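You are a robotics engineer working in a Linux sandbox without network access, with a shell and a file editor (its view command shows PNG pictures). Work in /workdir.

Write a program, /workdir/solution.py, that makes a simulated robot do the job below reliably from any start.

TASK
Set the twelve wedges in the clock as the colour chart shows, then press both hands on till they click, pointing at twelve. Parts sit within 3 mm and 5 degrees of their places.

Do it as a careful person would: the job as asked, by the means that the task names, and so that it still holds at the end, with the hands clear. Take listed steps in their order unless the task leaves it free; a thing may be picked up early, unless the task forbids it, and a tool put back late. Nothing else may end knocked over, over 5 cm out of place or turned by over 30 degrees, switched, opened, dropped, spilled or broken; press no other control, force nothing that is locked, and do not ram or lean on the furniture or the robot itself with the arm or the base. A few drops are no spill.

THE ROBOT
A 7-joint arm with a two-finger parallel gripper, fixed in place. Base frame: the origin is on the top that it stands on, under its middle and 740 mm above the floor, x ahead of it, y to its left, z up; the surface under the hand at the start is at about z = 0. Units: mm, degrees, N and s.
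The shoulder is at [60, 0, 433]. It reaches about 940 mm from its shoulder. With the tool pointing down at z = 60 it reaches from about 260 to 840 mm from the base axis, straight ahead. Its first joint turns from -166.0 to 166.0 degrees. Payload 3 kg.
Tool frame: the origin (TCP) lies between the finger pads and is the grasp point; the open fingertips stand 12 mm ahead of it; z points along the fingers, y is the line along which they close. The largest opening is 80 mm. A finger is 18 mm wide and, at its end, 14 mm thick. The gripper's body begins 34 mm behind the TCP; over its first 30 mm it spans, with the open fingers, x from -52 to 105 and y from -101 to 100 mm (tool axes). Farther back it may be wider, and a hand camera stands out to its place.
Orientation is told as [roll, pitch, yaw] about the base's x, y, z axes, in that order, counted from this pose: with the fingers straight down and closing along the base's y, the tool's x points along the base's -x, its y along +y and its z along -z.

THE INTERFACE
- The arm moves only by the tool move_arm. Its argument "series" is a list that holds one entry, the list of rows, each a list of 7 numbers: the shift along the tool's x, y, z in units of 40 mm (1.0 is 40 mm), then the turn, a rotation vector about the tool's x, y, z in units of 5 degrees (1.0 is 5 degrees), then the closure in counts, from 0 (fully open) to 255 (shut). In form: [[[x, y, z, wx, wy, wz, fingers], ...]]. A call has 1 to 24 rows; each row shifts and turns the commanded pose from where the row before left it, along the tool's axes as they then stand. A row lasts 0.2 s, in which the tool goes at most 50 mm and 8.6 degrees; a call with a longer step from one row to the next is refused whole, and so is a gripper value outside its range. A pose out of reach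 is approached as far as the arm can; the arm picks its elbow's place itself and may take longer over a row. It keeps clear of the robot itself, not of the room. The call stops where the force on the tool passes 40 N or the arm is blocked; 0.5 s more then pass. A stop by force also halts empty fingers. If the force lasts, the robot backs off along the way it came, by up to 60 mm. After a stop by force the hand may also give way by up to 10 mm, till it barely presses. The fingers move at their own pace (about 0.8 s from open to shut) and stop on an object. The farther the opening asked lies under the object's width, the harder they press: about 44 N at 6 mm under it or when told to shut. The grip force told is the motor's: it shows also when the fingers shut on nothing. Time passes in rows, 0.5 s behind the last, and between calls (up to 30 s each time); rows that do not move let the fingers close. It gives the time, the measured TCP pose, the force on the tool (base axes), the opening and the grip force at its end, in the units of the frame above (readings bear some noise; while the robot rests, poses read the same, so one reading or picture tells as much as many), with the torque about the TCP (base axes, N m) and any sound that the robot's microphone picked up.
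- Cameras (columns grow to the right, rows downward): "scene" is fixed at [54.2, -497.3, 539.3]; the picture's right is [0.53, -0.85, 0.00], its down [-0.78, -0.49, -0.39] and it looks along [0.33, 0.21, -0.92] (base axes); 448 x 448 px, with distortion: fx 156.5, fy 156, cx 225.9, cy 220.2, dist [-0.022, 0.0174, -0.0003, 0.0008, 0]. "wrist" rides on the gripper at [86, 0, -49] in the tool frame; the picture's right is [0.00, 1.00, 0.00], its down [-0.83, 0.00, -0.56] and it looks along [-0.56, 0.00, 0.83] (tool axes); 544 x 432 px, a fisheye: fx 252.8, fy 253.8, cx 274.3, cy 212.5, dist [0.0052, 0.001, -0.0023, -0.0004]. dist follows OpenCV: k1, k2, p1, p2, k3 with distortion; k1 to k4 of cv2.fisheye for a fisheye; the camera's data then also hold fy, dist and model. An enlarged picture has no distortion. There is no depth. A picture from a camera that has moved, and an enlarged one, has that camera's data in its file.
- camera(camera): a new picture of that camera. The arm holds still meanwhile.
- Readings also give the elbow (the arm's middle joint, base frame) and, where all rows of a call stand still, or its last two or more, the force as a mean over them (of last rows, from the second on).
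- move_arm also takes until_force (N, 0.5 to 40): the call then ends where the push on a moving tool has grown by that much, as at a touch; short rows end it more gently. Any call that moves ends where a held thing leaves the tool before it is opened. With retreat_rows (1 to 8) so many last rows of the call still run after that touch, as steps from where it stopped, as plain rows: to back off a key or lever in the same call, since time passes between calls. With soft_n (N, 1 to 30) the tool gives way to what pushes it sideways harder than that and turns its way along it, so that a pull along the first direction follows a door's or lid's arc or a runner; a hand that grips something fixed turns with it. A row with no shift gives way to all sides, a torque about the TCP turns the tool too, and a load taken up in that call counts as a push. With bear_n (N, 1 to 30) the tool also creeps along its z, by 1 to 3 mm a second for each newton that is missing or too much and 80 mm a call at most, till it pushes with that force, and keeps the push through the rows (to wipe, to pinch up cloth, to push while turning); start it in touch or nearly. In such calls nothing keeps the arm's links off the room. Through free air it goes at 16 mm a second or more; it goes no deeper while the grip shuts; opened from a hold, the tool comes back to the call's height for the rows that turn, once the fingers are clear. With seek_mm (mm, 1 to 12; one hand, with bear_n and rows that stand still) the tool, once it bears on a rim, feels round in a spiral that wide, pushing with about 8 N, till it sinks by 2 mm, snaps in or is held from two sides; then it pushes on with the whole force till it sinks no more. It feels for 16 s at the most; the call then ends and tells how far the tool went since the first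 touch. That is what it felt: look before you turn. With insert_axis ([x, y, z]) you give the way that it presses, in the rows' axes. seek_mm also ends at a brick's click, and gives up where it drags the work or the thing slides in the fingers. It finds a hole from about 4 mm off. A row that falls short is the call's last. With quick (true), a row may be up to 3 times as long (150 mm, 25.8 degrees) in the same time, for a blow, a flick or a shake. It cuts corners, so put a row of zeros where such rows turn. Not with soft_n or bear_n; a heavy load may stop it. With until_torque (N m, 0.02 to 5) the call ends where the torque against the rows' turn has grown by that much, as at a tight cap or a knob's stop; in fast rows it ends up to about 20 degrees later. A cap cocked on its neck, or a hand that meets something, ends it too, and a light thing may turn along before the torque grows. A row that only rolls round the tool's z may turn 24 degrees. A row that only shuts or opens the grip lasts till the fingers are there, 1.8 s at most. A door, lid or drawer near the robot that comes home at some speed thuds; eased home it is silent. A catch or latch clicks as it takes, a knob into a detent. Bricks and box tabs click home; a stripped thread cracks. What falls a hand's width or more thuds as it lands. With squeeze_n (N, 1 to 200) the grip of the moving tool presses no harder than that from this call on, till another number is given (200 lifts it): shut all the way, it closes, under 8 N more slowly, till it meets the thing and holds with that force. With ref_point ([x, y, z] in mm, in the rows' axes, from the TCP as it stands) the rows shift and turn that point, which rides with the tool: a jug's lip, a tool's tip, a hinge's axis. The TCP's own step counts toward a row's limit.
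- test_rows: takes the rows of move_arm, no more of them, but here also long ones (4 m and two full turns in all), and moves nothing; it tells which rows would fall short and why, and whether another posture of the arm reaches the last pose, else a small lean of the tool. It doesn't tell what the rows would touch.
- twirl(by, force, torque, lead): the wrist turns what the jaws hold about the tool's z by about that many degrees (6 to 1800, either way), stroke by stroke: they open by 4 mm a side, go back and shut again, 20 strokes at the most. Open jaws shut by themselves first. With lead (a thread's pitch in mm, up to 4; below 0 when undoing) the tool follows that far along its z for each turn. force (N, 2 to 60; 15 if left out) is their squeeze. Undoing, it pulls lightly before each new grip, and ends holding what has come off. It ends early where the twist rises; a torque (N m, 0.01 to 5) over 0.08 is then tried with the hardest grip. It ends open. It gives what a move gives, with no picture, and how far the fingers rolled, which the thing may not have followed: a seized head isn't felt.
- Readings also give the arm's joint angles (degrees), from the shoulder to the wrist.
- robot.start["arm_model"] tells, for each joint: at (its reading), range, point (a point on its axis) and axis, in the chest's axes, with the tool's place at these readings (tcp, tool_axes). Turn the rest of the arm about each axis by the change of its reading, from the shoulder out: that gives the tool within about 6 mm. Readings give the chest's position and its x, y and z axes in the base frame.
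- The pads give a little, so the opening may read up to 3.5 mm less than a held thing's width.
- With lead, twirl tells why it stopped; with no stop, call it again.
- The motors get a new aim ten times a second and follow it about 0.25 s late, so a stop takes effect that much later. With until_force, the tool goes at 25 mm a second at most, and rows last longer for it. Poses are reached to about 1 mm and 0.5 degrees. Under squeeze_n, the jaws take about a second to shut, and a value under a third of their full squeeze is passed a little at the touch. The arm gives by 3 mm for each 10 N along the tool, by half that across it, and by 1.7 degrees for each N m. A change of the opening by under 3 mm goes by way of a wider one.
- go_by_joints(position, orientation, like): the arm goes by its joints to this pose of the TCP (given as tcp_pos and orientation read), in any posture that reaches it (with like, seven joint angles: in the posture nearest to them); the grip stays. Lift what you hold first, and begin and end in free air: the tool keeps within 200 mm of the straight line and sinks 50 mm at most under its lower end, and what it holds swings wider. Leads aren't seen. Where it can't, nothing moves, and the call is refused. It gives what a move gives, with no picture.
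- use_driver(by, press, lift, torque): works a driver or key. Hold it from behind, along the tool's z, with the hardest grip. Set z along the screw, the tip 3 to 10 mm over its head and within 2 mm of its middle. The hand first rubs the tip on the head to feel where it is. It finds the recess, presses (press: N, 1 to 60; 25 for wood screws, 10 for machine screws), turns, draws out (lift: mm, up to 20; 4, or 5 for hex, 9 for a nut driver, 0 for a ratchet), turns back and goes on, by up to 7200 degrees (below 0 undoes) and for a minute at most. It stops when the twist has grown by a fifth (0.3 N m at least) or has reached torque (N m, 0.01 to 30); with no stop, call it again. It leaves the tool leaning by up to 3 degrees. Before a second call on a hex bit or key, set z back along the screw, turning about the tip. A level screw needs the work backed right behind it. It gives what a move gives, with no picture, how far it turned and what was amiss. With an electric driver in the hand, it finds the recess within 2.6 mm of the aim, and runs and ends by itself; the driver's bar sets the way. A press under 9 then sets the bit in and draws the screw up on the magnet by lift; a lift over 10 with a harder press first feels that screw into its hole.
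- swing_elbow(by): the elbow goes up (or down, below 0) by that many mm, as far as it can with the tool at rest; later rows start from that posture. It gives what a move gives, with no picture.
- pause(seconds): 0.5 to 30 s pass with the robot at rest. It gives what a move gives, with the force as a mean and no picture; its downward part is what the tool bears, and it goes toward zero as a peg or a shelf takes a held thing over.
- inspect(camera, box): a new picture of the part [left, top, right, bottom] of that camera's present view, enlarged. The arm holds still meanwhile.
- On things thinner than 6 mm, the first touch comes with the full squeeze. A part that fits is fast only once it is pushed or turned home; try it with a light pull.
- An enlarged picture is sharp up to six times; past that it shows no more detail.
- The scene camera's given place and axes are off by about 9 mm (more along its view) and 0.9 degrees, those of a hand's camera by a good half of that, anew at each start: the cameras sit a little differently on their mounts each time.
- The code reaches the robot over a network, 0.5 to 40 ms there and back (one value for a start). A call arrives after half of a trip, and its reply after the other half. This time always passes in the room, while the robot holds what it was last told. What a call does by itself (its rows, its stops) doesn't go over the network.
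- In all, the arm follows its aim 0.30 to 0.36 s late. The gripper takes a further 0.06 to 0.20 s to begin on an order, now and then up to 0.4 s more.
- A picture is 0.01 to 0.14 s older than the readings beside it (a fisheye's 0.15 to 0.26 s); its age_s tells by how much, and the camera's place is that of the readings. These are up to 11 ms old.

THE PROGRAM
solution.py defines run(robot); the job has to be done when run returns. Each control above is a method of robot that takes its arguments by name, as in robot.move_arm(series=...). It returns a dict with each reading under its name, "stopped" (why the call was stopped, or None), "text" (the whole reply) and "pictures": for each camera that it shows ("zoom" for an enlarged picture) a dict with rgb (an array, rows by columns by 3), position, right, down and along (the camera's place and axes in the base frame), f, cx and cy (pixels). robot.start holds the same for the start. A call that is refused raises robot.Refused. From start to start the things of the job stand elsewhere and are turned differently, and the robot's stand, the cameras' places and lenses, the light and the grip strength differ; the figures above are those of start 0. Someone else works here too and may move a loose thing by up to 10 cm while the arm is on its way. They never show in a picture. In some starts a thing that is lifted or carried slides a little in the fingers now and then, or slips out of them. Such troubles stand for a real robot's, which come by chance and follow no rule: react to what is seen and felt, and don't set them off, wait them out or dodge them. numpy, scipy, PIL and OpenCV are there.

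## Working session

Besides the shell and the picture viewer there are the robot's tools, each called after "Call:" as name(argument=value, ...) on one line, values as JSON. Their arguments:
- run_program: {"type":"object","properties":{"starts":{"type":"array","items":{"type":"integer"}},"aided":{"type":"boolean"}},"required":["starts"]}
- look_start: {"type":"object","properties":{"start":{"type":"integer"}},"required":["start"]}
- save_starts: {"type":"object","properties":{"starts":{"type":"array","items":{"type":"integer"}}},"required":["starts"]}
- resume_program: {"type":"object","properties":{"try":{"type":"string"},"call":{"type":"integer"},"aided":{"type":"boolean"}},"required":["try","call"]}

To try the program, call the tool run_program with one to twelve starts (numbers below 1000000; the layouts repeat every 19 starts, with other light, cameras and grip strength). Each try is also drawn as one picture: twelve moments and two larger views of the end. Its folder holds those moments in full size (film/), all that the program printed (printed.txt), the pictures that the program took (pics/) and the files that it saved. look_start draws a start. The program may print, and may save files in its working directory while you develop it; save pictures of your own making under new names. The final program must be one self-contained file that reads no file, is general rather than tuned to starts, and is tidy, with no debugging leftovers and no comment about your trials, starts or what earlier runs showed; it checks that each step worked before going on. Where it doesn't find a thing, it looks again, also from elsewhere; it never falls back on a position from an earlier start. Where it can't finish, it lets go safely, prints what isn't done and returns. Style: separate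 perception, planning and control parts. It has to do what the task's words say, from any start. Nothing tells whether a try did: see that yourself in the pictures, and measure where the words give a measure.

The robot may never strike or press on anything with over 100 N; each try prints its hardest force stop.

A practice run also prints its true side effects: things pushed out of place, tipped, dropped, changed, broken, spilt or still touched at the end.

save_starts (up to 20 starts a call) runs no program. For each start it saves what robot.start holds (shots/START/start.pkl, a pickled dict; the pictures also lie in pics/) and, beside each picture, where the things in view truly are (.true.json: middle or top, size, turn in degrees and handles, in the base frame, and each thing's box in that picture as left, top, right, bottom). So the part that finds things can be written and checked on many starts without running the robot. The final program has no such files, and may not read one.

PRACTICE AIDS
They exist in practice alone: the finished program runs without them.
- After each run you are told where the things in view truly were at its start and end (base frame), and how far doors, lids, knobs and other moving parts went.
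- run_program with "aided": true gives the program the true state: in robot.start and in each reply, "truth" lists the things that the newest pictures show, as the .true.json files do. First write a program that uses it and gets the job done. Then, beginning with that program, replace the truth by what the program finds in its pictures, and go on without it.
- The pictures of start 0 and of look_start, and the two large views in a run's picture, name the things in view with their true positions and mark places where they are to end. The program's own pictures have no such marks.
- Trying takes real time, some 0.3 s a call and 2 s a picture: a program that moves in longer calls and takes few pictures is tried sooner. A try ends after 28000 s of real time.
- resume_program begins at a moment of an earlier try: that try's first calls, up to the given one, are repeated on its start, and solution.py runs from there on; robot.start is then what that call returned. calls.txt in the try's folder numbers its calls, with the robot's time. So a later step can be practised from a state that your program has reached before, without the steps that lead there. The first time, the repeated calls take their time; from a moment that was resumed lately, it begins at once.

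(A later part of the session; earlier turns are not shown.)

```bash
cd /workdir && sed -n 380,771p src/30_planning.py
```

```text
        for heading, slant, farther in options:
            axes = turn(Z, bearing + heading) @ turn(Y, 34 - slant) @ DOWN
            tools.append(frame(axes, target - axes @ (LENS + LENS_AXIS * distance * farther)))
        strain = self.postures(tools)[1]
        rays = np.array([tool[:3, :3] @ LENS_AXIS for tool in tools])
        obstacles, chosen, used = self.scene.obstacles(), [], list(earlier)
        for heading, slant in wishes:
            wanted = turn(Z, bearing + heading) @ turn(Y, -slant) @ -Z
            costs = (strain + np.degrees(np.arccos(np.clip(rays @ wanted, -1, 1))) + 35 * (options[:, 2] - 1)
                     + 0.05 * np.abs(options[:, 0] - heading))
            for ray in used:
                costs = costs + 2 * np.maximum(32 - np.degrees(np.arccos(np.clip(rays @ ray, -1, 1))), 0)
            for index in np.argsort(costs)[:np.isfinite(costs).sum()]:
                if self.sees(tools[index], target) and obstacles.clearance(clouds, [tools[index]], 30) > 25:
                    chosen.append(tools[index])
                    used.append(rays[index])
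                    break
        return chosen

    def sees(self, tool, target):
        near = target + at_height(circle(22, 6), 8)
        return not any(solid.hides(apply(tool, LENS), near).any() for solid in STAND + self.scene.chart_solids())

    # ---- Grips

    def pick_with(self, part, grip):
        """The way to take the part with that grip, or None."""
        tool = grip.tool_on(part)
        back, others = -self.APPROACH * tool[:3, 2], self.scene.obstacles(without=part, berth=8)
        if others.clearance(hand_clouds(grip.width), [tool], 1) < 0:
            return None
        itself = Obstacles(part.solids)
        for slack in (10, 7, 4.5, 3):
            clouds = hand_clouds(grip.width + 2 * slack)
            room = min(others.clearance(clouds, line_of(tool, back), 4), itself.clearance(clouds, line_of(tool, back), 4))
            if room >= 0:
                break
        else:
            return None
        clouds, around = hand_clouds(grip.width, part.shape, inverse(tool) @ part.pose), self.scene.obstacles(without=part)
        for lift in (self.LIFT * Z, self.LIFT * unit(unit(back) + Z), self.LIFT * unit(back + 10 * Z)):
            if (others.clearance(clouds, line_of(shifted(tool, 0.15 * lift), 0.85 * lift), 1) >= 0
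                    and around.clearance(clouds, [shifted(tool, back), shifted(tool, lift)], 1) >= 0
                    and self.follows(shifted(tool, back), tool, shifted(tool, lift))):
                return Pick(grip, tool, shifted(tool, back), grip.width + 2 * slack, lift, 10 - slack + 4 - room)
        return None

    def eased_grips(self, part, grips):
        """The grips that miss by the least, each eased to where it has the most room."""
        others, itself = self.scene.obstacles(without=part, berth=8), Obstacles(part.solids)

        def room(grip):
            tool, clouds = grip.tool_on(part), hand_clouds(grip.width + 9)
            way = line_of(tool, -self.APPROACH * tool[:3, 2], 28)
            rooms = [others.clearance(clouds, way, 4, -30), itself.clearance(clouds, way, 3, -30) + 1]
            if part.shape is not WEDGE:
                rooms.append(Obstacles(part.solids[1:]).clearance(hand_clouds(grip.width), [tool], 4, -30))
            return min(rooms)

        def best_ease(grip):
            def cost(angles):
                return 0.3 * np.sum(np.sin(angles) ** 2) - room(grip.eased(part.shape, np.sin(angles)))
            options = {"initial_simplex": 0.7 * np.eye(6, 5), "maxfev": 120}
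            return grip.eased(part.shape, np.sin(minimize(cost, np.zeros(5), method="Nelder-Mead", options=options).x))

        distinct = []
        for grip in sorted(grips, key=lambda grip: -room(grip)):
            if len(distinct) < 8 and not any(is_near(grip.tool, other.tool, 99, 14) for other in distinct):
                distinct.append(grip)
        return [best_ease(grip) for grip in distinct]

    def put_at(self, part, goal, in_hand, width, leeway=0.0):
        """The way to set the held part down at the goal and let go, or None. The margins may shrink by `leeway`."""
        tool, others = goal @ inverse(in_hand), self.scene.obstacles(without=part)
        way = line_of(tool, self.HOVER * Z)
        lying = [solid.grown(0.5) for other in self.scene.loose if other is not part for solid in other.solids]
        if (others.clearance(hand_clouds(width), way, 1, -leeway) < -leeway
                or lying and Obstacles(lying).clearance(hand_clouds(width, part.shape, in_hand)[2:], way, 1) < 0):
            return None
        for slack in (4.5, 3, 2):
            least = -0.3 - leeway * (slack < 3)
            room = others.clearance(hand_clouds(width + 2 * slack), way, 3, least)
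            if room >= least:
                cost = 2 * (4.5 - slack) + 5 * (3 - room)
                return Put(tool, way[-1], width + 2 * slack, cost) if self.follows(way[-1], tool) else None
        return None

    def cheapest(self, part, options, to_seat, tries=250):
        """The best step that can be made of the (cost, grip, goal) options, or None."""
        if not options:
            return None
        picks = self.postures([grip.tool_on(part) for _, grip, _ in options])
        puts = self.postures([goal @ grip.tool for _, grip, goal in options])
        costs = np.array([cost for cost, _, _ in options]) + picks[1] + puts[1]
        costs += np.nan_to_num(0.02 * np.abs(picks[0] - puts[0]).max(axis=1))
        best, known = None, {}
        for index in np.argsort(costs)[:np.isfinite(costs).sum()]:
            _, grip, goal = options[index]
            if best and (costs[index] >= best.cost or tries < 0):
                break
            if id(grip) not in known:
                known[id(grip)] = self.pick_with(part, grip)
            pick = known[id(grip)]
            put = pick and self.put_at(part, goal, inverse(grip.tool), grip.width)
            tries -= 1 if best else 0
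            cost = costs[index] + pick.cost + put.cost if put else np.inf
            if cost < (best.cost if best else np.inf) and self.is_allowed(pick.tool, put.tool):
                best = Step(part, pick, to_seat, cost)
        return best

    def usable_grips(self, part):
        return [grip for grip in grips_for(part.shape)
                if lean_of(part.pose @ grip.tool) < 68 and abs((part.pose @ grip.tool)[2, 1]) < 0.7]

    def seatings(self, part, grips):
        """The (cost, grip, goal) options to bring the part to its seat with these grips."""
        options = []
        for grip, symmetry in itertools.product(grips, part.shape.symmetries):
            goal = self.scene.seat(part) @ symmetry
            lean = lean_of(goal @ grip.tool)
            if lean < 55 and abs((goal @ grip.tool)[2, 1]) < 0.1:
                options.append((grip.cost + 0.4 * lean, grip, goal))
        return options

    def plan_fitting(self, part):
        """The step that takes the part straight from where it lies to its seat, or None."""
        options = [(cost + 0.1 * lean_of(part.pose @ grip.tool), grip, goal)
                   for cost, grip, goal in self.seatings(part, self.usable_grips(part))]
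        return self.cheapest(part, options, to_seat=True)

    def plainest_seating(self, part):
        """The cost of the plainest grip with which the part can be seated, however it is picked, and the way to do it."""
        for cost, grip, goal in sorted(self.seatings(part, grips_for(part.shape)), key=lambda option: option[0]):
            put = self.put_at(part, goal, inverse(grip.tool), grip.width)
            if put:
                return cost, put
        return np.inf, None

    def without_parts(self):
        return Planner(self.kinematics, replace(self.scene, loose=[], fitted=[]), self.can_reach)

    def bare_seating(self, part):
        """The same with no other part about."""
        key = part.name, *(self.scene.seat(part)[:2, 3] // 10)
        if key not in self.bare_seatings:
            self.bare_seatings[key] = self.without_parts().plainest_seating(part)
        return self.bare_seatings[key]

    def free_spots(self, part, near, count):
        """Level places, well clear of everything and within easy reach."""
        scene = self.scene
        grid = at_height(np.stack(np.meshgrid(np.arange(-100, 700, 20), np.arange(-700, 700, 20)), axis=-1), 10).reshape(-1, 3)
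        things = scene.dial_solids() + scene.part_solids(without=part) + scene.clutter
        things += [solid.grown(70) for solid in scene.chart_solids() + [PLATE.placed(frame(origin=-70 * Z))]]
        room = np.minimum(Obstacles(things).distances(grid).min(axis=0), -Solid.prism(scene.table, -999, 999).distance(grid) - 80)
        for board in scene.boards:
            room[np.abs(Solid.prism(board.corners[:, :2], -999, 999).distance(grid)) < 38] = 0
        reach = np.linalg.norm(grid - self.kinematics.shoulder * [1, 1, 0], axis=1)
        costs = (3 * np.maximum(85 - room, 0) + 0.1 * np.linalg.norm(grid - near, axis=1)
                 + 0.5 * np.maximum(np.abs(reach - 440) - 100, 0) + np.where(room < 45, np.inf, 0))
        spots = []
        while len(spots) < count and np.isfinite(costs.min()):
            spot = grid[costs.argmin()]
            spots.append(np.r_[spot[:2], scene.floor_at(spot)])
            costs[np.linalg.norm(grid - spot, axis=1) < 150] = np.inf
        return spots

    def restings(self, part, in_hand, spots):
        """(cost, pose) for ways to lay the held part on the spots, the nearer to flat the better."""
        ways = []
        for lean in np.arange(-60, 61, 7.5):
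            axes = turn(Y, lean) @ DOWN @ in_hand[:3, :3]
            tilt = angle_between(upright_form(part.shape, frame(axes))[:3, 2], Z)
            ways.append((0.2 * abs(lean) + (tilt if tilt < (40 if part.shape is WEDGE else 30) else 50 + 0.5 * abs(tilt - 90)), axes))
        found = []
        for (cost, axes), (rank, spot) in itertools.product(sorted(ways, key=lambda way: way[0])[:7], enumerate(spots)):
            bearing = np.degrees(np.arctan2(spot[1], spot[0]))
            height = -(part.shape.corners @ axes[2]).min()
            found += [(cost + 5 * rank, frame(turn(Z, bearing + heading) @ axes, spot + height * Z)) for heading in (0, 90, -90, 150)]
        return found

    def plan_shifting(self, part):
        """The step that takes the part to a free spot and lays it as flat as can be, or None."""
        grips = self.usable_grips(part)
        strain = self.postures([grip.tool_on(part) for grip in grips])[1] if grips else []
        grips = [grip for grip, cost in zip(grips, strain) if cost < np.inf]
        return self.shifting_with(part, grips) or self.shifting_with(part, self.eased_grips(part, grips))

    def shifting_with(self, part, grips):
        spots, chosen = self.free_spots(part, part.middle, 2), {}
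        for grip in sorted(grips, key=lambda grip: grip.cost):
            if grip.tool[:3, :3].tobytes() not in chosen and self.pick_with(part, grip):
                chosen[grip.tool[:3, :3].tobytes()] = grip
        options = [(grip.cost + 0.2 * lean_of(grip.tool_on(part)) + cost, grip, goal)
                   for grip in chosen.values() for cost, goal in self.restings(part, inverse(grip.tool), spots)]
        return self.cheapest(part, sorted(options, key=lambda option: option[0])[:1500], to_seat=False, tries=20)

    def plan_laying(self, part, in_hand, width, near):
        """The way to lay the held part on a free spot, if possible so that it can go to its seat from there; or None."""
        options = self.restings(part, in_hand, self.free_spots(part, near, 3))
        strain = self.postures([goal @ inverse(in_hand) for _, goal in options])[1] if options else []
        ranked = sorted((cost + s, index) for index, ((cost, _), s) in enumerate(zip(options, strain)) if s < np.inf)
        puts = []
        for _, index in ranked:
            goal = options[index][1]
            put = self.put_at(part, goal, in_hand, width)
            if put and self.plan_fitting(replace(part, pose=settled_on(part.shape, goal))):
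                return put
            puts += [put] if put else []
            if len(puts) == 5:
                break
        return puts[0] if puts else None

    # ---- Dragging a part that the fingers cannot get round

    def lanes(self, part):
        """Level shifts by which the part can slide to a roomier place, the best first."""
        scene, body = self.scene, apply(part.pose, part_skin(part.shape))
        body = body[body[:, 2] > body[:, 2].min() + 3]
        low = Obstacles([PEDESTAL] + scene.boards + scene.large_solids() + scene.dial_solids() + scene.part_solids(without=part))
        tall = Obstacles([PLATE.placed(frame(origin=-70 * Z))] + scene.large_solids())
        table = Solid.prism(scene.table, -999, 999)

        def merit(shift):
            middle = (part.middle + shift)[None]
            return (min(tall.distances(middle).min(), -table.distance(middle)[0], 120) + 1.5 * min(low.distances(body + shift).min(), 15)
                    - max(np.linalg.norm(middle - self.kinematics.shoulder) - 800, 0) - 0.2 * np.linalg.norm(shift))

        least, shifts = min(low.distances(body).min(), 2) - 0.3, []
        for heading in at_height(circle(1, 36), 0):
            free = itertools.takewhile(lambda length: low.distances(body + length * heading).min() > least, range(5, 66, 5))
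            shifts += [length * heading for length in free if length in (20, 35, 50, 65)]
        return sorted((shift for shift in shifts if merit(shift) > merit(0 * Z) + 5), key=merit, reverse=True)

    def drags_along(self, part, shift, others):
        """(cost, pose) for the best ways to hold a fingertip over the part's top and draw it along by that shift."""
        clouds, body = hand_clouds(WIDEST_GAP), part.solids[0]
        top = body.planes[body.planes[:, 2].argmax()]
        tips = np.array([(x, y, FINGERTIP) for x in (-9, 9) for y in (-WIDEST_GAP / 2 - 14, WIDEST_GAP / 2 + 14)])

        def tool_for(heading, lean, roll, x, y):
            axes, spot = turn(Z, heading) @ turn(Y, lean) @ turn(X, roll) @ DOWN, part.middle + (x, y, 0)
            return frame(axes, spot - (top[:3] @ spot + top[3]) / top[2] * Z - axes @ tips[(tips @ axes[2]).argmin()])

        def cost(numbers):
            """The fingertip is best well inside the top and behind its middle, lest the part tip over."""
            tool, offset = tool_for(*numbers), np.r_[numbers[3:], 0]
            ends = [shifted(tool, -Z), shifted(tool, shift - Z), shifted(tool, -self.APPROACH * tool[:3, 2])]
            inside = -Solid.prism(body.corners[:, :2], -999, 999).distance((part.middle + offset)[None])[0]
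            return (-3 * others.clearance(clouds, ends, 8, -25) + 0.1 * (abs(numbers[1]) + abs(numbers[2]))
                    + 0.4 * np.linalg.norm(offset + 5 * unit(shift)) + 10 * max(5 - inside, 0) + 5 * max(6 - abs(numbers[2]), 0))

        starts = np.array(list(itertools.product(range(0, 360, 20), range(-60, 61, 12), (-22, -8, 8, 22), [0], [0])), float)
        costs = self.postures([tool_for(*start) for start in starts])[1]
        costs[costs < np.inf] += [cost(start) for start in starts[costs < np.inf]]
        simplex, found = np.eye(6, 5) * (8, 6, 6, 4, 4), []
        while len(found) < 10 and costs.min() < np.inf:
            start = starts[costs.argmin()]
            found.append(minimize(cost, start, method="Nelder-Mead", options={"initial_simplex": start + simplex, "maxfev": 150}))
            costs[np.abs(starts - start).max(axis=1) < 15] = np.inf
        return [(result.fun, tool_for(*result.x)) for result in sorted(found, key=lambda result: result.fun)]

    def plan_dragging(self, part):
        """The step that draws the part to a roomier place under a fingertip, or None."""
        around, clouds, lanes = self.scene.obstacles(), hand_clouds(WIDEST_GAP), self.lanes(part)
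        for berth, shift in itertools.product((24, 8), lanes[::len(lanes) // 2 + 1]):
            others = self.scene.obstacles(without=part, berth=berth)
            for cost, pressed in self.drags_along(part, shift, others):
                tool, back = shifted(pressed, self.SKIM * Z), -self.APPROACH * pressed[:3, 2]
                ways = line_of(tool, back) + line_of(pressed, shift) + line_of(shifted(tool, shift), back)
                if (others.clearance(clouds, ways, 1) >= 0 and Obstacles(part.solids).clearance(clouds, line_of(tool, back), 3) > 2
                        and around.clearance(clouds, [shifted(tool, back), shifted(tool, back + shift)], 1) >= 0
                        and self.follows(shifted(tool, back), pressed, shifted(pressed, shift)) and self.is_allowed(pressed)):
                    return Step(part, Drag(tool, shifted(tool, back), shift), False, cost)
        return None

    # ---- The order of the work

    def urgency(self, part):
        """Cramped seats, and then parts that lie close to the stand, are best dealt with while the dial is empty."""
        cost = self.bare_seating(part)[0]
        by_stand = PLATE.distance(np.array([[*part.middle[:2], 80]]))[0] < 70
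        return 100 * (part in self.hemmed_in) + (1 + cost if 6 < cost < np.inf else by_stand)

    def plan_making_way(self, part):
        """The step that shifts the part, or another that is in the way of taking it or of seating it; or None."""
        if self.plainest_seating(part)[1]:
            step = self.plan_shifting(part) or self.plan_dragging(part)
            if step:
                return step
            step = self.without_parts().plan_shifting(part)
            way = step and (step.move.opening, [step.move.tool, step.move.before, shifted(step.move.tool, step.move.lift)])
        else:
            put = self.bare_seating(part)[1]
            way = put and (put.opening, [put.tool, put.above])
        others = self.scene.loose + (self.scene.fitted if part.shape is WEDGE else [])
        for other in sorted(others, key=lambda other: other in self.scene.fitted) if way else ():
            in_the_way = Obstacles(other.solids).clearance(hand_clouds(way[0]), way[1], 4) < 3
            in_the_seat = overlap(other, replace(part, pose=self.scene.seat(part)))
            step = other is not part and (in_the_way or in_the_seat) and self.plan_shifting(other)
            if step:
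                self.hemmed_in.add(part)
                return replace(step, for_sake_of=part)
        return None

    def next_step(self, parts):
        """What to do next for these parts, given in their order of preference; or None."""
        awkward = []
        for part in parts:
            step = self.plan_fitting(part)
            if self.urgency(part):
                step = step or self.plan_making_way(part)
            if step and (self.urgency(part) or step.cost < self.EASY):
                return step
            awkward += [step] if step else []
        if awkward:
            return min(awkward, key=lambda step: step.cost)
        return next(filter(None, (self.plan_making_way(part) for part in parts if not self.urgency(part))), None)

    # ---- Paths

    def sweep(self, a, b):
        """The postures and tool poses that the arm passes as its joints turn evenly from a to b."""
        ends = self.kinematics.forward(np.array([a, b]))[0]
        count = int(max(np.abs(b - a).max() / 4, np.linalg.norm(ends[1, :3, 3] - ends[0, :3, 3]) / 15)) + 3
        postures = a + np.linspace(0, 1, count)[:, None] * (b - a)
        return postures, self.kinematics.forward(postures)[0]

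    def legs(self, a, b):
        """The ends of the legs from a to b, each so straight that the robot has no cause to go another way."""
        places = self.sweep(a, b)[1][:, :3, 3]
        aside = np.linalg.norm(np.cross(places - places[0], unit(places[-1] - places[0])), axis=1)
        if aside.max() < 150 and places[:, 2].min() > min(places[0, 2], places[-1, 2]) - 30:
            return [b]
        return self.legs(a, (a + b) / 2) + self.legs((a + b) / 2, b)

    def swing_is_clear(self, a, b, clouds, obstacles, room):
        """Whether the joints can turn evenly from a to b. Close to the ends, their own room will do."""
        postures, tools = self.sweep(a, b)
        links = self.link_clearance(postures)
        if links.min() < min(0, links[0], links[-1]):
            return False
        strides = np.linalg.norm(np.diff(tools[:, :3, 3], axis=0), axis=1) + np.abs(b - a).max() / len(tools)
        travelled = np.r_[0, np.cumsum(strides)]
        first, last = (obstacles.clearance(clouds, [tool], room) - 1 for tool in tools[[0, -1]])
        needed = np.minimum(room, np.minimum(first + 0.15 * travelled, last + 0.15 * (travelled[-1] - travelled)))
        return all(obstacles.clearance(clouds, [tool], room) >= need for tool, need in zip(tools[1:-1], needed[1:-1]))

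    def path(self, start, tool, clouds):
        """(pose, posture) stations that lead from the start posture to the pose, or None."""
        goal = self.postures([tool])[0][0]
        if np.isnan(goal).any():
            return None
        obstacles, here = self.scene.obstacles(), self.kinematics.tool_at(start)

        def raised(pose, posture, rise, inward):
            toward = unit((self.kinematics.shoulder - pose[:3, 3]) * [1, 1, 0])
            return self.kinematics.solve([shifted(pose, rise * Z + inward * toward)], [posture])[0]

        def tucked(posture):
            return np.array([posture[0] + posture[2] * np.cos(np.radians(posture[1])), -15, 0, 150, 0, 45, posture[6]])

        steps = ((40, 0), (90, 0), (60, 60), (60, -60), (150, 0), (130, 120))
        routes = [[]] + [[raised(blend(here, tool, 0.5), (start + goal) / 2, *step)] for step in steps]
        for step in steps:
            leave, arrive = raised(here, start, *step), raised(tool, goal, *step)
            routes += [[leave], [arrive], [leave, arrive]]
        for step in steps:
            leave, arrive = raised(here, start, *step), raised(tool, goal, *step)
            across = [tucked(start) + share * (tucked(goal) - tucked(start)) for share in (0, 0.33, 0.67, 1)]
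            routes += [[leave, (across[0] + across[3]) / 2, arrive], [leave, *across, arrive], across]
        for route in routes:
            stations = np.array([start, *route, goal])
            if np.isnan(stations).any():
                continue
            legs = list(zip(stations, stations[1:]))
            if (obstacles.clearance(clouds, self.kinematics.forward(stations)[0][1:-1], 12) >= 10
                    and all(self.swing_is_clear(a, b, clouds, obstacles, 15) for a, b in legs)):
                ends = [end for a, b in legs for end in self.legs(a, b)]
                return [(self.kinematics.tool_at(end), end) for end in ends[:-1]] + [(tool, goal)]
        return None

    def ways_out(self, posture, tool, clouds):
        """Poses a little way off in freer air that the arm reaches in a straight line, the best first."""
        obstacles, inward = self.scene.obstacles(), unit((self.kinematics.shoulder - tool[:3, 3]) * [1, 1, 0])
        ways = [Z, -tool[:3, 2], Z + inward, Z - inward] * bool(tool[2, 3] < 400) + [inward, -inward]
        goals = [shifted(tool, 70 * unit(way)) for way in ways]
        turns = np.abs(self.kinematics.solve(goals, [posture] * len(goals)) - posture).max(axis=1)
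        least = min(obstacles.clearance(clouds, [tool], 1, -50), 0) - 1
        goals = [goal for goal, degrees in zip(goals, turns)
                 if degrees < 35 and obstacles.clearance(clouds, line_of(tool, (goal - tool)[:3, 3]), 1, least) >= least]
        return sorted(goals, key=lambda goal: -round(obstacles.clearance(clouds, [goal], 30) / 10))
```

```bash
cd /workdir && cat t_hb.py && cat t_common.py && cat t_sim.py && cat v/sim_part.log | cut -c1-250
```

```text
"""benchmark of held-part pictures"""
from t_common import *
SH={s.name:s for s in (WEDGE,HOUR_HAND,MINUTE_HAND)}
def build():
    H=pickle.load(open('v/held.pkl','rb')); out=[]
    for run in sorted({o['run'] for o in H}):
        L=rec(run); S={d['n']:d for d in pickle.load(open(f'v/hover_{run}.pkl','rb')) if d['kind']=='measure_held'}
        for o in H:
            if o['run']==run and o['k']==0:
                d=S[o['n']]; r=L[o['n']][2]['pictures']['zoom']; r=dict(r,rgb=np.asarray(r['rgb'],np.uint8))
                out.append(dict(run=run,n=o['n'],w=o['w'],true=o['true'],tilt=o['tilt'],d=d,pic=r,old=o['d'],score=o['score']))
    pickle.dump(out,open('v/hb.pkl','wb'))
def cases():
    for o in pickle.load(open('v/hb.pkl','rb')):
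        d=o['d']; cam=Camera(); cam.mount,cam.lens,cam.balance=d['cam']; o['v']=View(o['pic'],cam,robot_screens(d['tool'],d['gap'])); o['shape']=SH[d['held']['shape']]; yield o
def delta(o,ih):
    a=o['d']['in_hand']; m=o['shape'].middle
    return np.r_[apply(ih,m)-apply(a,m),rotation_vector(ih[:3,:3]@a[:3,:3].T)]
if __name__=='__main__': build()
import pickle,time,numpy as np,cv2
from sol import *
import sol
np.set_printoptions(linewidth=200,suppress=True,precision=2)
STARTS=(1,3,4,8,9,11,14,17)
def ori2R(o): return Rotation.from_euler('xyz',o,degrees=True).as_matrix()@np.diag([-1.,1,-1])
def load(s,run='012'):
    L=pickle.load(open(f'runs/{run}_start{s}/log.pkl','rb'))
    try: T=pickle.load(open(f'runs/{run}_start{s}/truth.pkl','rb'))
    except OSError: T=None
    cam=Camera(); V={}; tool=None
    for tag,r in L:
        if 'tcp_pos' in r: tool=frame(ori2R(r['orientation']),r['tcp_pos']); gap=r['finger_gap']
        for k,p in r.get('pictures',{}).items():
            if k=='scene': continue
            scr=sol.robot_screens(tool,gap) if tool is not None and hasattr(sol,'robot_screens') else ()
            v=View(p,cam,scr); v.tool=tool; V.setdefault(tag,[]).append(v)
    return V,T,cam
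def true_dial(T):
    d=T['clock dial']; a=d['yaw']+90; return level_frame(*d['centre'][:2],0,a)@frame(origin=(-10,0,0))
def draw(view,outline,pose,im=None,reach=1,screens=(),k=1):
    if im is None: im=cv2.resize(view.rgb[...,::-1].astype(np.uint8),None,fx=k,fy=k,interpolation=cv2.INTER_CUBIC)
    t=trace_outline(view,outline.placed(pose),reach,screens)
    for p,a in zip(view.project(t.points),t.agreement):
        cv2.circle(im,tuple(np.round(((p+.5)*k-.5)*16).astype(int)),12,(0,255,0) if a>.5 else (255,0,255),-1,cv2.LINE_AA,4)
    return im
def grid(ims,n,out):
    H=max(i.shape[0] for i in ims);W=max(i.shape[1] for i in ims)
    ims=[cv2.copyMakeBorder(i,0,H-i.shape[0],0,W-i.shape[1],0) for i in ims]
    while len(ims)%n: ims.append(ims[0]*0)
    cv2.imwrite(out,np.vstack([np.hstack(ims[i:i+n]) for i in range(0,len(ims),n)]))
def loadc(s,run='012'):
    V,T,cam=load(s,run); cam.mount,dial,cam.lens=pickle.load(open('v/mounts.pkl','rb'))[s]; return V,T,cam,dial
def crop(view,shape,pose,half=38,size=300,screens=()):
    c=apply(pose,shape.middle); u=view.project(c); h=half*view.focal[0]/np.linalg.norm(c-view.eye); k=size/2/h
    M=np.array([[k,0,size/2-k*u[0]],[0,k,size/2-k*u[1]]]); im=cv2.warpAffine(view.rgb[...,::-1].astype(np.uint8),M,(size,size),flags=cv2.INTER_CUBIC)
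    own=[s.placed(pose).grown(-.6) for s in shape.solids] if len(shape.solids)>1 else []
    t=trace_outline(view,shape.outline.placed(pose),.5,[*screens,*own])
    for p,a in zip(view.project(t.points),t.agreement):
        cv2.circle(im,tuple(np.round((M@np.r_[p,1])*16).astype(int)),18,(0,255,0) if a>.5 else (255,0,255),-1,cv2.LINE_AA,4)
    return im
def rec(run):
    f=open(f'runs/{run}/rec.pkl','rb'); L=[]
    while True:
        try: L.append(pickle.load(f))
        except EOFError: return L
def tool_of(r): return frame(ori2R(r['orientation']),r['tcp_pos'])
def cam_of(run):
    import re
    t=[l for l in open(f'runs/{run}/trace.txt') if '<tune_camera' in l][0]; b=re.findall(r'\[([^\]]*)\]',t)
    m=np.array(b[0].split(),float); cam=Camera(); cam.mount=nudge(np.r_[m[:3],np.radians(m[3:])]); cam.lens=np.array(b[1].split(),float)/1000
    return cam
def view_at(L,n,cam):
    k=n
    while not isinstance(L[k][2],dict) or 'tcp_pos' not in L[k][2]: k-=1
    r=L[k][2]; p=L[n][2]['pictures']; p=p.get('zoom') or p['wrist']
    v=View(p,cam,robot_screens(tool_of(r),r['finger_gap'])); v.tool=tool_of(r); v.truth={t['name']:t for t in L[n][2].get('truth',[])}; return v
class End(Exception): pass
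class Replay:
    class Refused(Exception): pass
    def __init__(s,L,upto): s.L=L; s.start=L[0][2]; s.n=0; s.upto=upto
    def __getattr__(s,name):
        def call(**k):
            s.n+=1
            if s.n>s.upto or s.n>=len(s.L) or s.L[s.n][0]!=name: raise End(s.n)
            r=s.L[s.n][2]
            if isinstance(r,tuple): raise s.Refused(r[1])
            return r
        return call
def old_module(run):
    import types
    src=open(f'runs/{run}/solution.py').read().split('# ---------------- development')[0]; import sys
    m=types.ModuleType('old'); sys.modules['old']=m; exec(compile(src,f'runs/{run}/solution.py','exec'),m.__dict__); return m
def replay(run,upto,m=None):
    m=m or old_module(run); r=Replay(rec(run),upto); j=m.Job(r)
    try: j.work()
    except End as e: print('ended at',e)
    return m,j
def yaw_of(p): return float(np.degrees(np.arctan2(p[1,0],p[0,0])))
ASKED=[0]
def oracle(t):
    ASKED[0]+=1; return Obstacles([COLUMN]).clearance(hand_clouds(80),[t],20)>10
def state(run,n=0):
    """scene saved by t_state.py -> (dict, scene, planner)"""
    d=pickle.load(open(f'v/state_{run}_{n}.pkl' if n else f'runs/{run}/survey.pkl','rb')); shapes={s.name:s for s in (WEDGE,HOUR_HAND,MINUTE_HAND)}
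    mk=lambda p:Part(**{k:v for k,v in dict(p,shape=shapes[p['shape']]).items() if k!='colours'})
    s=Scene(d['table'],d['chart'],d['dial'],[Solid(c) for c in d['boards']],[Solid(c) for c in d['clutter']],[mk(p) for p in d['loose']],[mk(p) for p in d['fitted']])
    d['held']=d['held'] and mk(d['held'])
    return d,s,Planner(Kinematics(d['start']),s,oracle)
def snap_scene(d,start=None):
    shapes={s.name:s for s in (WEDGE,HOUR_HAND,MINUTE_HAND)}; mk=lambda p:Part(**dict(p,shape=shapes[p['shape']]))
    return Scene(d['table'],d['chart'],d['dial'],[Solid(c) for c in d['boards']],[Solid(c) for c in d['clutter']],[mk(p) for p in d['loose']],[mk(p) for p in d['fitted']])
def snap(run,n):
    d=[s for s in pickle.load(open(f'v/hover_{run}.pkl','rb')) if s['n']<=n][-1]; s=snap_scene(d)
    return d,s,Planner(Kinematics(pickle.load(open(f'runs/{run}/survey.pkl','rb'))['start']),s,oracle)
"""python t_sim.py part|dial K LAYOUT..: random moves by the other person, offline"""
from t_plan import *
import copy
def clone(s):
    return replace(s,loose=[replace(p) for p in s.loose],fitted=[replace(p) for p in s.fitted])
def states(l):
    f=f'v/states{l}.pkl'
    d,s,P=scene_of(l); out=[]
    ok,log,t=simulate(d,s,P,disturb=lambda s,P,p,q:out.append((clone(s),p.name,q)))
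    print(l,ok,'%.0fs'%t,' '.join(log),flush=True); return d,P.kinematics,out
def moved_part(s,p,rng):
    for _ in range(30):
        a=rng.uniform(0,2*np.pi); v=rng.uniform(50,100)*np.array([np.cos(a),np.sin(a),0]); m=p.middle+v
        flat=level_frame(0,0,0,yaw_of(p.pose)+rng.normal(0,12)); z=s.floor_at(m)
        pose=shifted(flat,np.r_[m[:2],z+(11 if p.shape is WEDGE else 0)]); body=apply(pose,part_skin(p.shape))
        O=Obstacles([PEDESTAL]+s.large_solids()+s.dial_solids()+s.part_solids(without=p))
        if min(O.distances(body-k*v).min() for k in (0,.25,.5,.75))<1: continue
        if s.boards and Obstacles(s.boards).distances(body+.2*Z).min()<0: continue
        if Solid.prism(s.table,-99,99).distance(body).max()>-10 or np.hypot(*m[:2])<150: continue
        return pose
def moved_dial(s,rng):
    for _ in range(60):
        a=rng.uniform(0,2*np.pi); v=rng.uniform(50,100)*np.array([np.cos(a),np.sin(a),0]); dial=shifted(s.dial,v)
        body=apply(dial,at_height(circle(128,60),5)); O=Obstacles([PEDESTAL]+s.large_solids()+s.boards+[x for p in s.loose for x in p.solids])
        if O.distances(body).min()>-2 and Solid.prism(s.table,-99,99).distance(body).max()<0: return dial
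if __name__=='__main__':
  kind,K=sys.argv[1],int(sys.argv[2])
  for l in map(int,sys.argv[3:]):
    d,kin,S=states(l); rng=np.random.default_rng(l); tot=bad=0
    for i,(s0,name,q) in enumerate(S):
        for k in range(K if kind=='part' else K*(i%3==0)):
            s=clone(s0); P=Planner(kin,s,oracle); p=[x for x in s.loose+s.fitted if x.name==name][0]
            if kind=='part':
                pose=moved_part(s,p,rng)
                if pose is None or p in s.fitted: continue
                p.pose=pose; tot+=1; what=f'{name} at {p.middle.round()}'
                if P.plan_fitting(p): continue
            else:
                dial=moved_dial(s,rng)
                if dial is None: continue
                what=f'dial {s.dial[:2,3].round()}->{dial[:2,3].round()}'; s.move_dial(dial); tot+=1
            keep=clone(s); ok,log,t=simulate(dict(d,posture=q),s,P)
            if not ok: bad+=1; pickle.dump((dict(d,posture=q),keep),open(f'v/bad_{kind}_{l}_{i}_{k}.pkl','wb'))
            if not ok or any('drag' in x or 'NO' in x for x in log): print('  ',l,i,k,what,ok,'%.0fs'%t,' '.join(log)[:300],flush=True)
    print('== layout',l,'bad',bad,'of',tot,flush=True)
12 True 50s shift12[30 w44 l33 t8 up1.0] 12s[60 23>22] 11s[77 30>30] shift7[76 w36 l46 t8 up1.0] 1 3 4 5 6 7 8 9 10 2s[66 0>0] h m
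   12 0 4 wedge 12 at [ 103. -122.   11.] True 49s drag12[l62 [ -0. -65.]] shift12[18 w44 l30 t0 up1.0] 12s[58 23>22] 11s[77 30>30] shift7[76 w36 l46 t8 up1.0] 1 3 4 5 6 7 8 9 10 2s[66 0>0] h m
```

```bash
cd /workdir && cat t_held.py && cat t_hands.py && cat src/dev_tail.py && cat devtools.py && cat build.sh && cat tv.py
```

```text
"""collects all held-part pictures with the program's prior and the truth -> v/held.pkl"""
from t_common import *
import sys,re
out=[]
for run in sys.argv[1:]:
    L=rec(run); cam=cam_of(run); T=open(f'runs/{run}/trace.txt').read().split('\n'); cur=None
    for l in T:
        if not l.strip() or not l.split()[0].isdigit(): continue
        n=int(l.split()[0])
        if '>pick_up' in l: cur=dict(name=' '.join(l.split()[4:6]),w=int(re.search(r'\(w(\d+)',l)[1]),run=run,k=0)
        if '<fit_resting' in l and cur and 'truth0' not in cur: cur['truth0']={t['name']:t for t in L[n][2]['truth']}; cur['n0']=n
        if '<shut True' in l: cur['tool0']=tool_of(L[n][2])
        if '<fit_held' in l:
            v=view_at(L,n,cam); t0=min((t for t in cur['truth0'].values() if 'wedge' in t['name'] and 'board' not in t['name'] or 'hand' in t['name']),key=lambda t:np.linalg.norm(t['centre']-cur['tool0'][:3,3]))
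            t=v.truth.get(t0['name'])
            if t is None: print('no truth',run,n); continue
            a=apply(inverse(cur['tool0']),t0['centre']); b=apply(inverse(v.tool),t['centre'])
            d=np.array(re.search(r'd\[(.*)\]',l)[1].split(),float)
            dy=(t['yaw']-yaw_of(v.tool)-t0['yaw']+yaw_of(cur['tool0'])+180)%360-180
            out.append(dict(cur,n=n,true=b-a,d=d,score=float(re.search(r'Fit.([0-9.]+)',l)[1]),dy=dy,tilt=(t0.get('tilt'),t.get('tilt')),lean=(lean_of(cur['tool0']),lean_of(v.tool)))); cur['k']+=1
pickle.dump(out,open('v/held.pkl','wb'))
print(len(out))
for o in out:
    if o['k']==0 and (np.abs(o['true']).max()>1.6 or np.abs(o['d']).max()>1.6):
        print(o['run'][4:],o['n'],o['name'],'w',o['w'],'true',o['true'].round(1),'tilt',o['tilt'],'lean',np.round(o['lean']),'est',o['d'].round(1),o['score'])
from t_common import *
import sys,re
for run in sys.argv[1:]:
    L=rec(run); T=open(f'runs/{run}/trace.txt').read().split('\n'); on=False; s=''
    for l in T:
        if '>pick_up' in l:
            on='hand' in l
            if on: n=int(l.split()[0]); nm=' '.join(l.split()[4:6]); s+='\n  '+nm[:4]+' '+re.search(r'lean\d+',l)[0]
        if not on: continue
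        n=int(l.split()[0]) if l.strip() and l.split()[0].isdigit() else n
        if '<fit_held' in l:
            v=view_at(L,n,Camera()); t=v.truth.get(nm)
            rel=(t['yaw']+90-yaw_of(v.tool)+180)%360-180 if t else None
            s+=f" H{re.search(r'Fit.([0-9.]+)',l)[1]} blade{rel:.0f} roll{l.split()[-1].strip(']') or l.split()[-2]}"
        if '<fit_dial' in l and 'check' not in s[-20:]: s+=' D'+str(np.array(re.search(r'd\[(.*)\]',l)[1].split(),float)[:2].round(1))
        if '<lower_into' in l: s+=' low'+re.search(r'err(\[.*?\])',l)[1]
        if '<feel' in l or '<press' in l: s+=' '+' '.join(l.split()[3:])
        if '<check_seated' in l: s+=' '+l.split()[6]+' '+l.split()[-1]; on=False
    print(run,re.sub(r' +',' ',s))


# ---------------- development harness ----------------
import sys; sys.path.insert(0, '/workdir')
import devtools
run = devtools.wrap(globals())
"""Dev only: records every call to rec.pkl and traces the Job's steps into trace.txt."""
import pickle,time,traceback,functools,os,json,numpy as np
class Halt(Exception): pass
class Rec:
    def __init__(s,robot,log):
        s._r=robot; s.Refused=robot.Refused; s.start=robot.start; s._f=open('rec.pkl','wb'); pickle.dump(('start',{},robot.start),s._f); s._log=log; s.n=0; s.clock=0
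    def __getattr__(s,name):
        def call(**k):
            s.n+=1
            try: r=getattr(s._r,name)(**k)
            except s.Refused as e:
                pickle.dump((name,k,('refused',str(e))),s._f); s._log(f'!REFUSED {name} {e}'); raise
            pickle.dump((name,k,r),s._f); s._f.flush(); s.clock=r.get('clock',s.clock)
            h=[l for l in r['text'].split('\n') if l.startswith('heard') or 'out of reach' in l or 'fall short' in l]
            if (r.get('stopped') or h) and not (name=='test_rows' and len(k['series'][0])==1 and 'no clear' not in r['text']): s._log(f"  ~{name} {(r.get('stopped') or '').replace('the force on the tool changed by as much as was asked; the commanded pose now lies on the row','touch')[:70].split(chr(39))[0]} {str(h)[:200] if h else ''} {r.get('tcp_pos')} F{r.get('contact_force')}")
            return r
        return call
def instrument(G,log):
    np.set_printoptions(suppress=True,linewidth=250)
    def f(v):
        if isinstance(v,G['Part']): return v.name
        if isinstance(v,G['Fit']): return f'Fit({v.score:.2f},{v.count:.0f})'
        if isinstance(v,G['Pick']): return f"Pick(w{v.grip.width:.0f} open{v.opening:.0f} lean{G['lean_of'](v.tool):.0f} at{v.tool[:3,3].round()})"
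        if isinstance(v,G['Drag']): return f"Drag(lean{G['lean_of'](v.tool):.0f} at{v.tool[:3,3].round()} by{v.shift.round()})"
        if isinstance(v,G['Put']): return f"Put(lean{G['lean_of'](v.tool):.0f})"
        if isinstance(v,G['Shape']): return v.name
        if isinstance(v,np.ndarray): return str((v[:3,3] if v.shape==(4,4) else v).round(1))
        if isinstance(v,(tuple,list)): return '['+','.join(f(x) for x in v[:6])+']'
        if isinstance(v,G['View']): return 'V'
        return str(round(v,2) if isinstance(v,float) else v)[:30]
    def tr(owner,name,post=None,pre=True):
        fn=owner[name] if isinstance(owner,dict) else getattr(owner,name)
        @functools.wraps(fn)
        def w(*a,**k):
            args=' '.join(f(x) for x in (a if isinstance(owner,dict) else a[1:]))
            if pre: log(f'>{name} {args}')
            r=fn(*a,**k); t=post(r,*a) if post else f(r)
            if t not in(None,'None'): log(f'  <{name} {t}')
            return r
        if isinstance(owner,dict): owner[name]=w
        else: setattr(owner,name,w)
    J=G['Job']; tw=lambda T:(lambda t:np.r_[t[:3],np.degrees(t[3:])].round(2))(G['twist_of'](T))
    for n in ('drag','examine','look_for_lost','lay_down','find_dial_again','back_off','pick_up','search'): tr(J,n)
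    tr(J,'travel',lambda r,*a:None if r else 'FAILED '+f(a[1]),False)
    tr(G['Planner'],'next_step',lambda r,*a:r and f'{r.part.name} seat={r.to_seat} cost {r.cost:.0f}',False); tr(J,'still_there',lambda r,*a:None if r else 'NO',False)
    tr(J,'tune_camera',lambda r,j:f'{tw(j.camera.mount)} {(j.camera.lens*1000).round(1)} dial {f(j.scene.dial)} {np.degrees(np.arctan2(j.scene.dial[1,0],j.scene.dial[0,0])):.1f}',False)
    tr(G,'fit_held',lambda r,v,s,t,ih,sc:f'{f(r)} d{np.r_[(r.pose-ih)[:3,3].round(2),tw(r.pose@G["inverse"](ih))[3:]]}',False)
    tr(G,'fit_dial',lambda r,v,d,*a:f'{f(r)} d{tw(G["inverse"](d)@r.pose)[[0,1,2,5]]}',False)
    tr(G,'find_parts',lambda r,*a:' '.join(f'{p.shape.name[:3]}{p.middle.round()}t{G["angle_between"](p.pose[:3,2],G["Z"]):.0f}s{p.score:.2f}' for p in r),False)
    tr(J,'lower_into',lambda r,j,put,e:f'err{(j.arm.tool@j.in_hand-put.tool@j.in_hand)[:3,3].round(2)} rot{tw(G["inverse"](put.tool)@j.arm.tool)[3:]} lean{G["lean_of"](put.tool):.0f}',False)
    tr(J,'settle',lambda r,j,put:f'{r} h{j.height_over(put):.1f}',False)
    tr(J,'check_seated',lambda r,j,p:f'{p.name} fitted={p in j.scene.fitted} {tw(G["inverse"](j.scene.seat(p))@p.pose)}',False)
    fr=G['fit_resting']
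    def fit_resting(views,shape,pose,*a,**k):
        r=fr(views,shape,pose,*a,**k)
        if len(views)==1: log(f'  <fit_resting {f(r)} d{tw(G["inverse"](pose)@r.pose)} z{r.pose[2,3]:.1f}')
        return r
    G['fit_resting']=fit_resting
    tr(J,'feel_for_opening'); tr(J,'correct_depth'); tr(J,'press_home',lambda r,j,put,fo:f'{r} {fo}N h{j.height_over(put):.1f}',False)
    tr(J,'sort_out',lambda r,j:f'loose {len(j.scene.loose)} fitted {len(j.scene.fitted)}',False)
    tr(G['Arm'],'shut',lambda r,a,w:f'{r} gap {a.gap} for {w:.1f}',False)
def dump(j,start,path):
    s=j.scene
    def pk(p): return dict(shape=p.shape.name,pose=p.pose,score=p.score,colour_costs=p.colour_costs,hour=p.hour,on_dial=p.on_dial)
    pickle.dump(dict(table=s.table,chart=s.chart,dial=s.dial,boards=[b.corners for b in s.boards],clutter=[b.corners for b in s.clutter],loose=[pk(p) for p in s.loose],fitted=[pk(p) for p in s.fitted],
      held=j.held and pk(j.held),in_hand=j.in_hand,posture=j.arm.posture,gap=j.arm.gap,start={k:v for k,v in start.items() if k!='pictures'},chart_colours=j.chart_colours),open(path,'wb'))
def prepare_resume(G,rec,cfg,log):
    name,n=cfg['resume']; first=pickle.load(open(f'/workdir/runs/{name}/rec.pkl','rb'))[2]
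    d=[s for s in pickle.load(open(f'/workdir/v/hover_{name}.pkl','rb')) if s['n']<=n][-1]
    r=rec.pause(seconds=0.5); rec.start=dict(first,**{k:v for k,v in r.items() if k!='pictures'})
    def work(j):
        shapes={s.name:s for s in (G['WEDGE'],G['HOUR_HAND'],G['MINUTE_HAND'])}; s=j.scene
        mk=lambda p:G['Part'](**dict(p,shape=shapes[p['shape']]))
        s.table,s.chart,s.dial=d['table'],d['chart'],d['dial']; s.boards=[G['Solid'](c) for c in d['boards']]; s.clutter=[G['Solid'](c) for c in d['clutter']]
        s.loose=[mk(p) for p in d['loose']]; s.fitted=[mk(p) for p in d['fitted']]; j.chart_colours=d['chart_colours']; j.camera.mount,j.camera.lens,j.camera.balance=d['cam']
        if cfg.get('script'): exec(open('/workdir/'+cfg['script']).read(),dict(G,j=j,robot=rec,log=log))
        else: old(j)
    old=G['Job'].work; G['Job'].work=work
    if not cfg.get('script'): G['Job'].map_table=lambda j:[]
def wrap(G):
    run=G['run']
    def dev_run(robot):
        t0=time.time(); out=open('trace.txt','w'); rec=None
        def log(s): out.write(f'{rec.n if rec else 0:4d} {rec.clock if rec else 0:5.0f} {time.time()-t0:5.0f} {s}\n'); out.flush()
        rec=Rec(robot,log); instrument(G,log)
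        cfg=json.load(open('/workdir/dev.json')) if os.path.exists('/workdir/dev.json') else {}
        fac=G['Job'].fit_and_check
        def fit_and_check(j,*a):
            if not os.path.exists('survey.pkl'): dump(j,robot.start,'survey.pkl')
            if not cfg.get('survey_only'): return fac(j,*a)
        G['Job'].fit_and_check=fit_and_check
        if cfg.get('max_parts'):
            ns=G['Planner'].next_step; cnt=[0]
            def next_step(j,p):
                cnt[0]+=1
                if cnt[0]>cfg['max_parts']: raise G['Stuck']('dev limit')
                return ns(j,p)
            G['Planner'].next_step=next_step
        if cfg.get('resume'): prepare_resume(G,rec,cfg,log)
        try: run(rec)
        except Exception: log(traceback.format_exc()); print(traceback.format_exc()[-500:])
        log('end'); print(f'calls {rec.n} sim {rec.clock:.0f} real {time.time()-t0:.0f} cpu {time.process_time():.0f}')
    return dev_run
#!/bin/bash
cd /workdir; cat src/[1-8]*.py > sol.py
if [ "$1" = dev ]; then cat sol.py src/dev_tail.py > solution.py; elif [ "$1" = final ]; then cp sol.py solution.py; fi
"""compact trace: python tv.py run [from [to]]; -a for all lines"""
import sys,re
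a=[x for x in sys.argv[1:] if x!='-a']; full='-a' in sys.argv
lo=int(a[1]) if len(a)>1 else 0; hi=int(a[2]) if len(a)>2 else 10**9
out=[]
for l in open(f'runs/{a[0]}/trace.txt'):
    m=re.match(r'\s*(\d+)\s+(\d+)\s+(\d+) (.*)',l)
    if not m: out.append(l.rstrip()); continue
    n,t=int(m[1]),m[4].strip()
    if not lo<=n<=hi: continue
    t=re.sub(r'\s+',' ',t).replace('[ ','[').replace(' ]',']')
    if not full:
        sc=re.search(r'Fit\(([\d.]+),(\d+)',t)
        if t.startswith(('>search','<search','>look_for','<back_off','<pick_up True','<sort_out','<shut True','>feel')): continue
        if t.startswith('~move_arm') and 'touch' in t and 'heard' not in t: continue
        if t.startswith('<fit_dial') and (float(sc[1])>.8 or int(sc[2])<20): continue
        if t.startswith('<fit_resting') and float(sc[1])>.75: continue
        if t.startswith('<fit_held'):
            d=[abs(float(x)) for x in re.search(r'd\[(.*)\]',t)[1].split()]
            if float(sc[1])>.82 and max(d)<1.5: continue
        if t.startswith('<lower_into'):
            e=[float(x) for x in re.search(r'err\[(.*?)\]',t)[1].split()]
            if e[2]<1.5: continue
        if t.startswith('<settle True'): continue
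        if t.startswith('<check_seated') and 'True' in t: out[-1]+=' OK'; continue
        if t.startswith('<find_parts'): t='<found '+' '.join(re.findall(r'(\w{3})\[[^\]]*\]t\d+s0(\.\d+)',t).__iter__().__class__ and [x+y for x,y in re.findall(r'(\w{3})\[[^\]]*\]t\d+s0(\.\d+)',t)]); out[-1]+=' '+t; continue
        if t.startswith('<next_step'): pend=t.split('seat=')[1].replace('True cost ','c').replace('False cost ','SHIFT c'); continue
        if t.startswith('>pick_up'): t+=' '+globals().get('pend','')
        t=t.replace('>pick_up ','').replace('Pick','')
    out.append(f'{n} {t}'[:230])
print('\n'.join(out))
```

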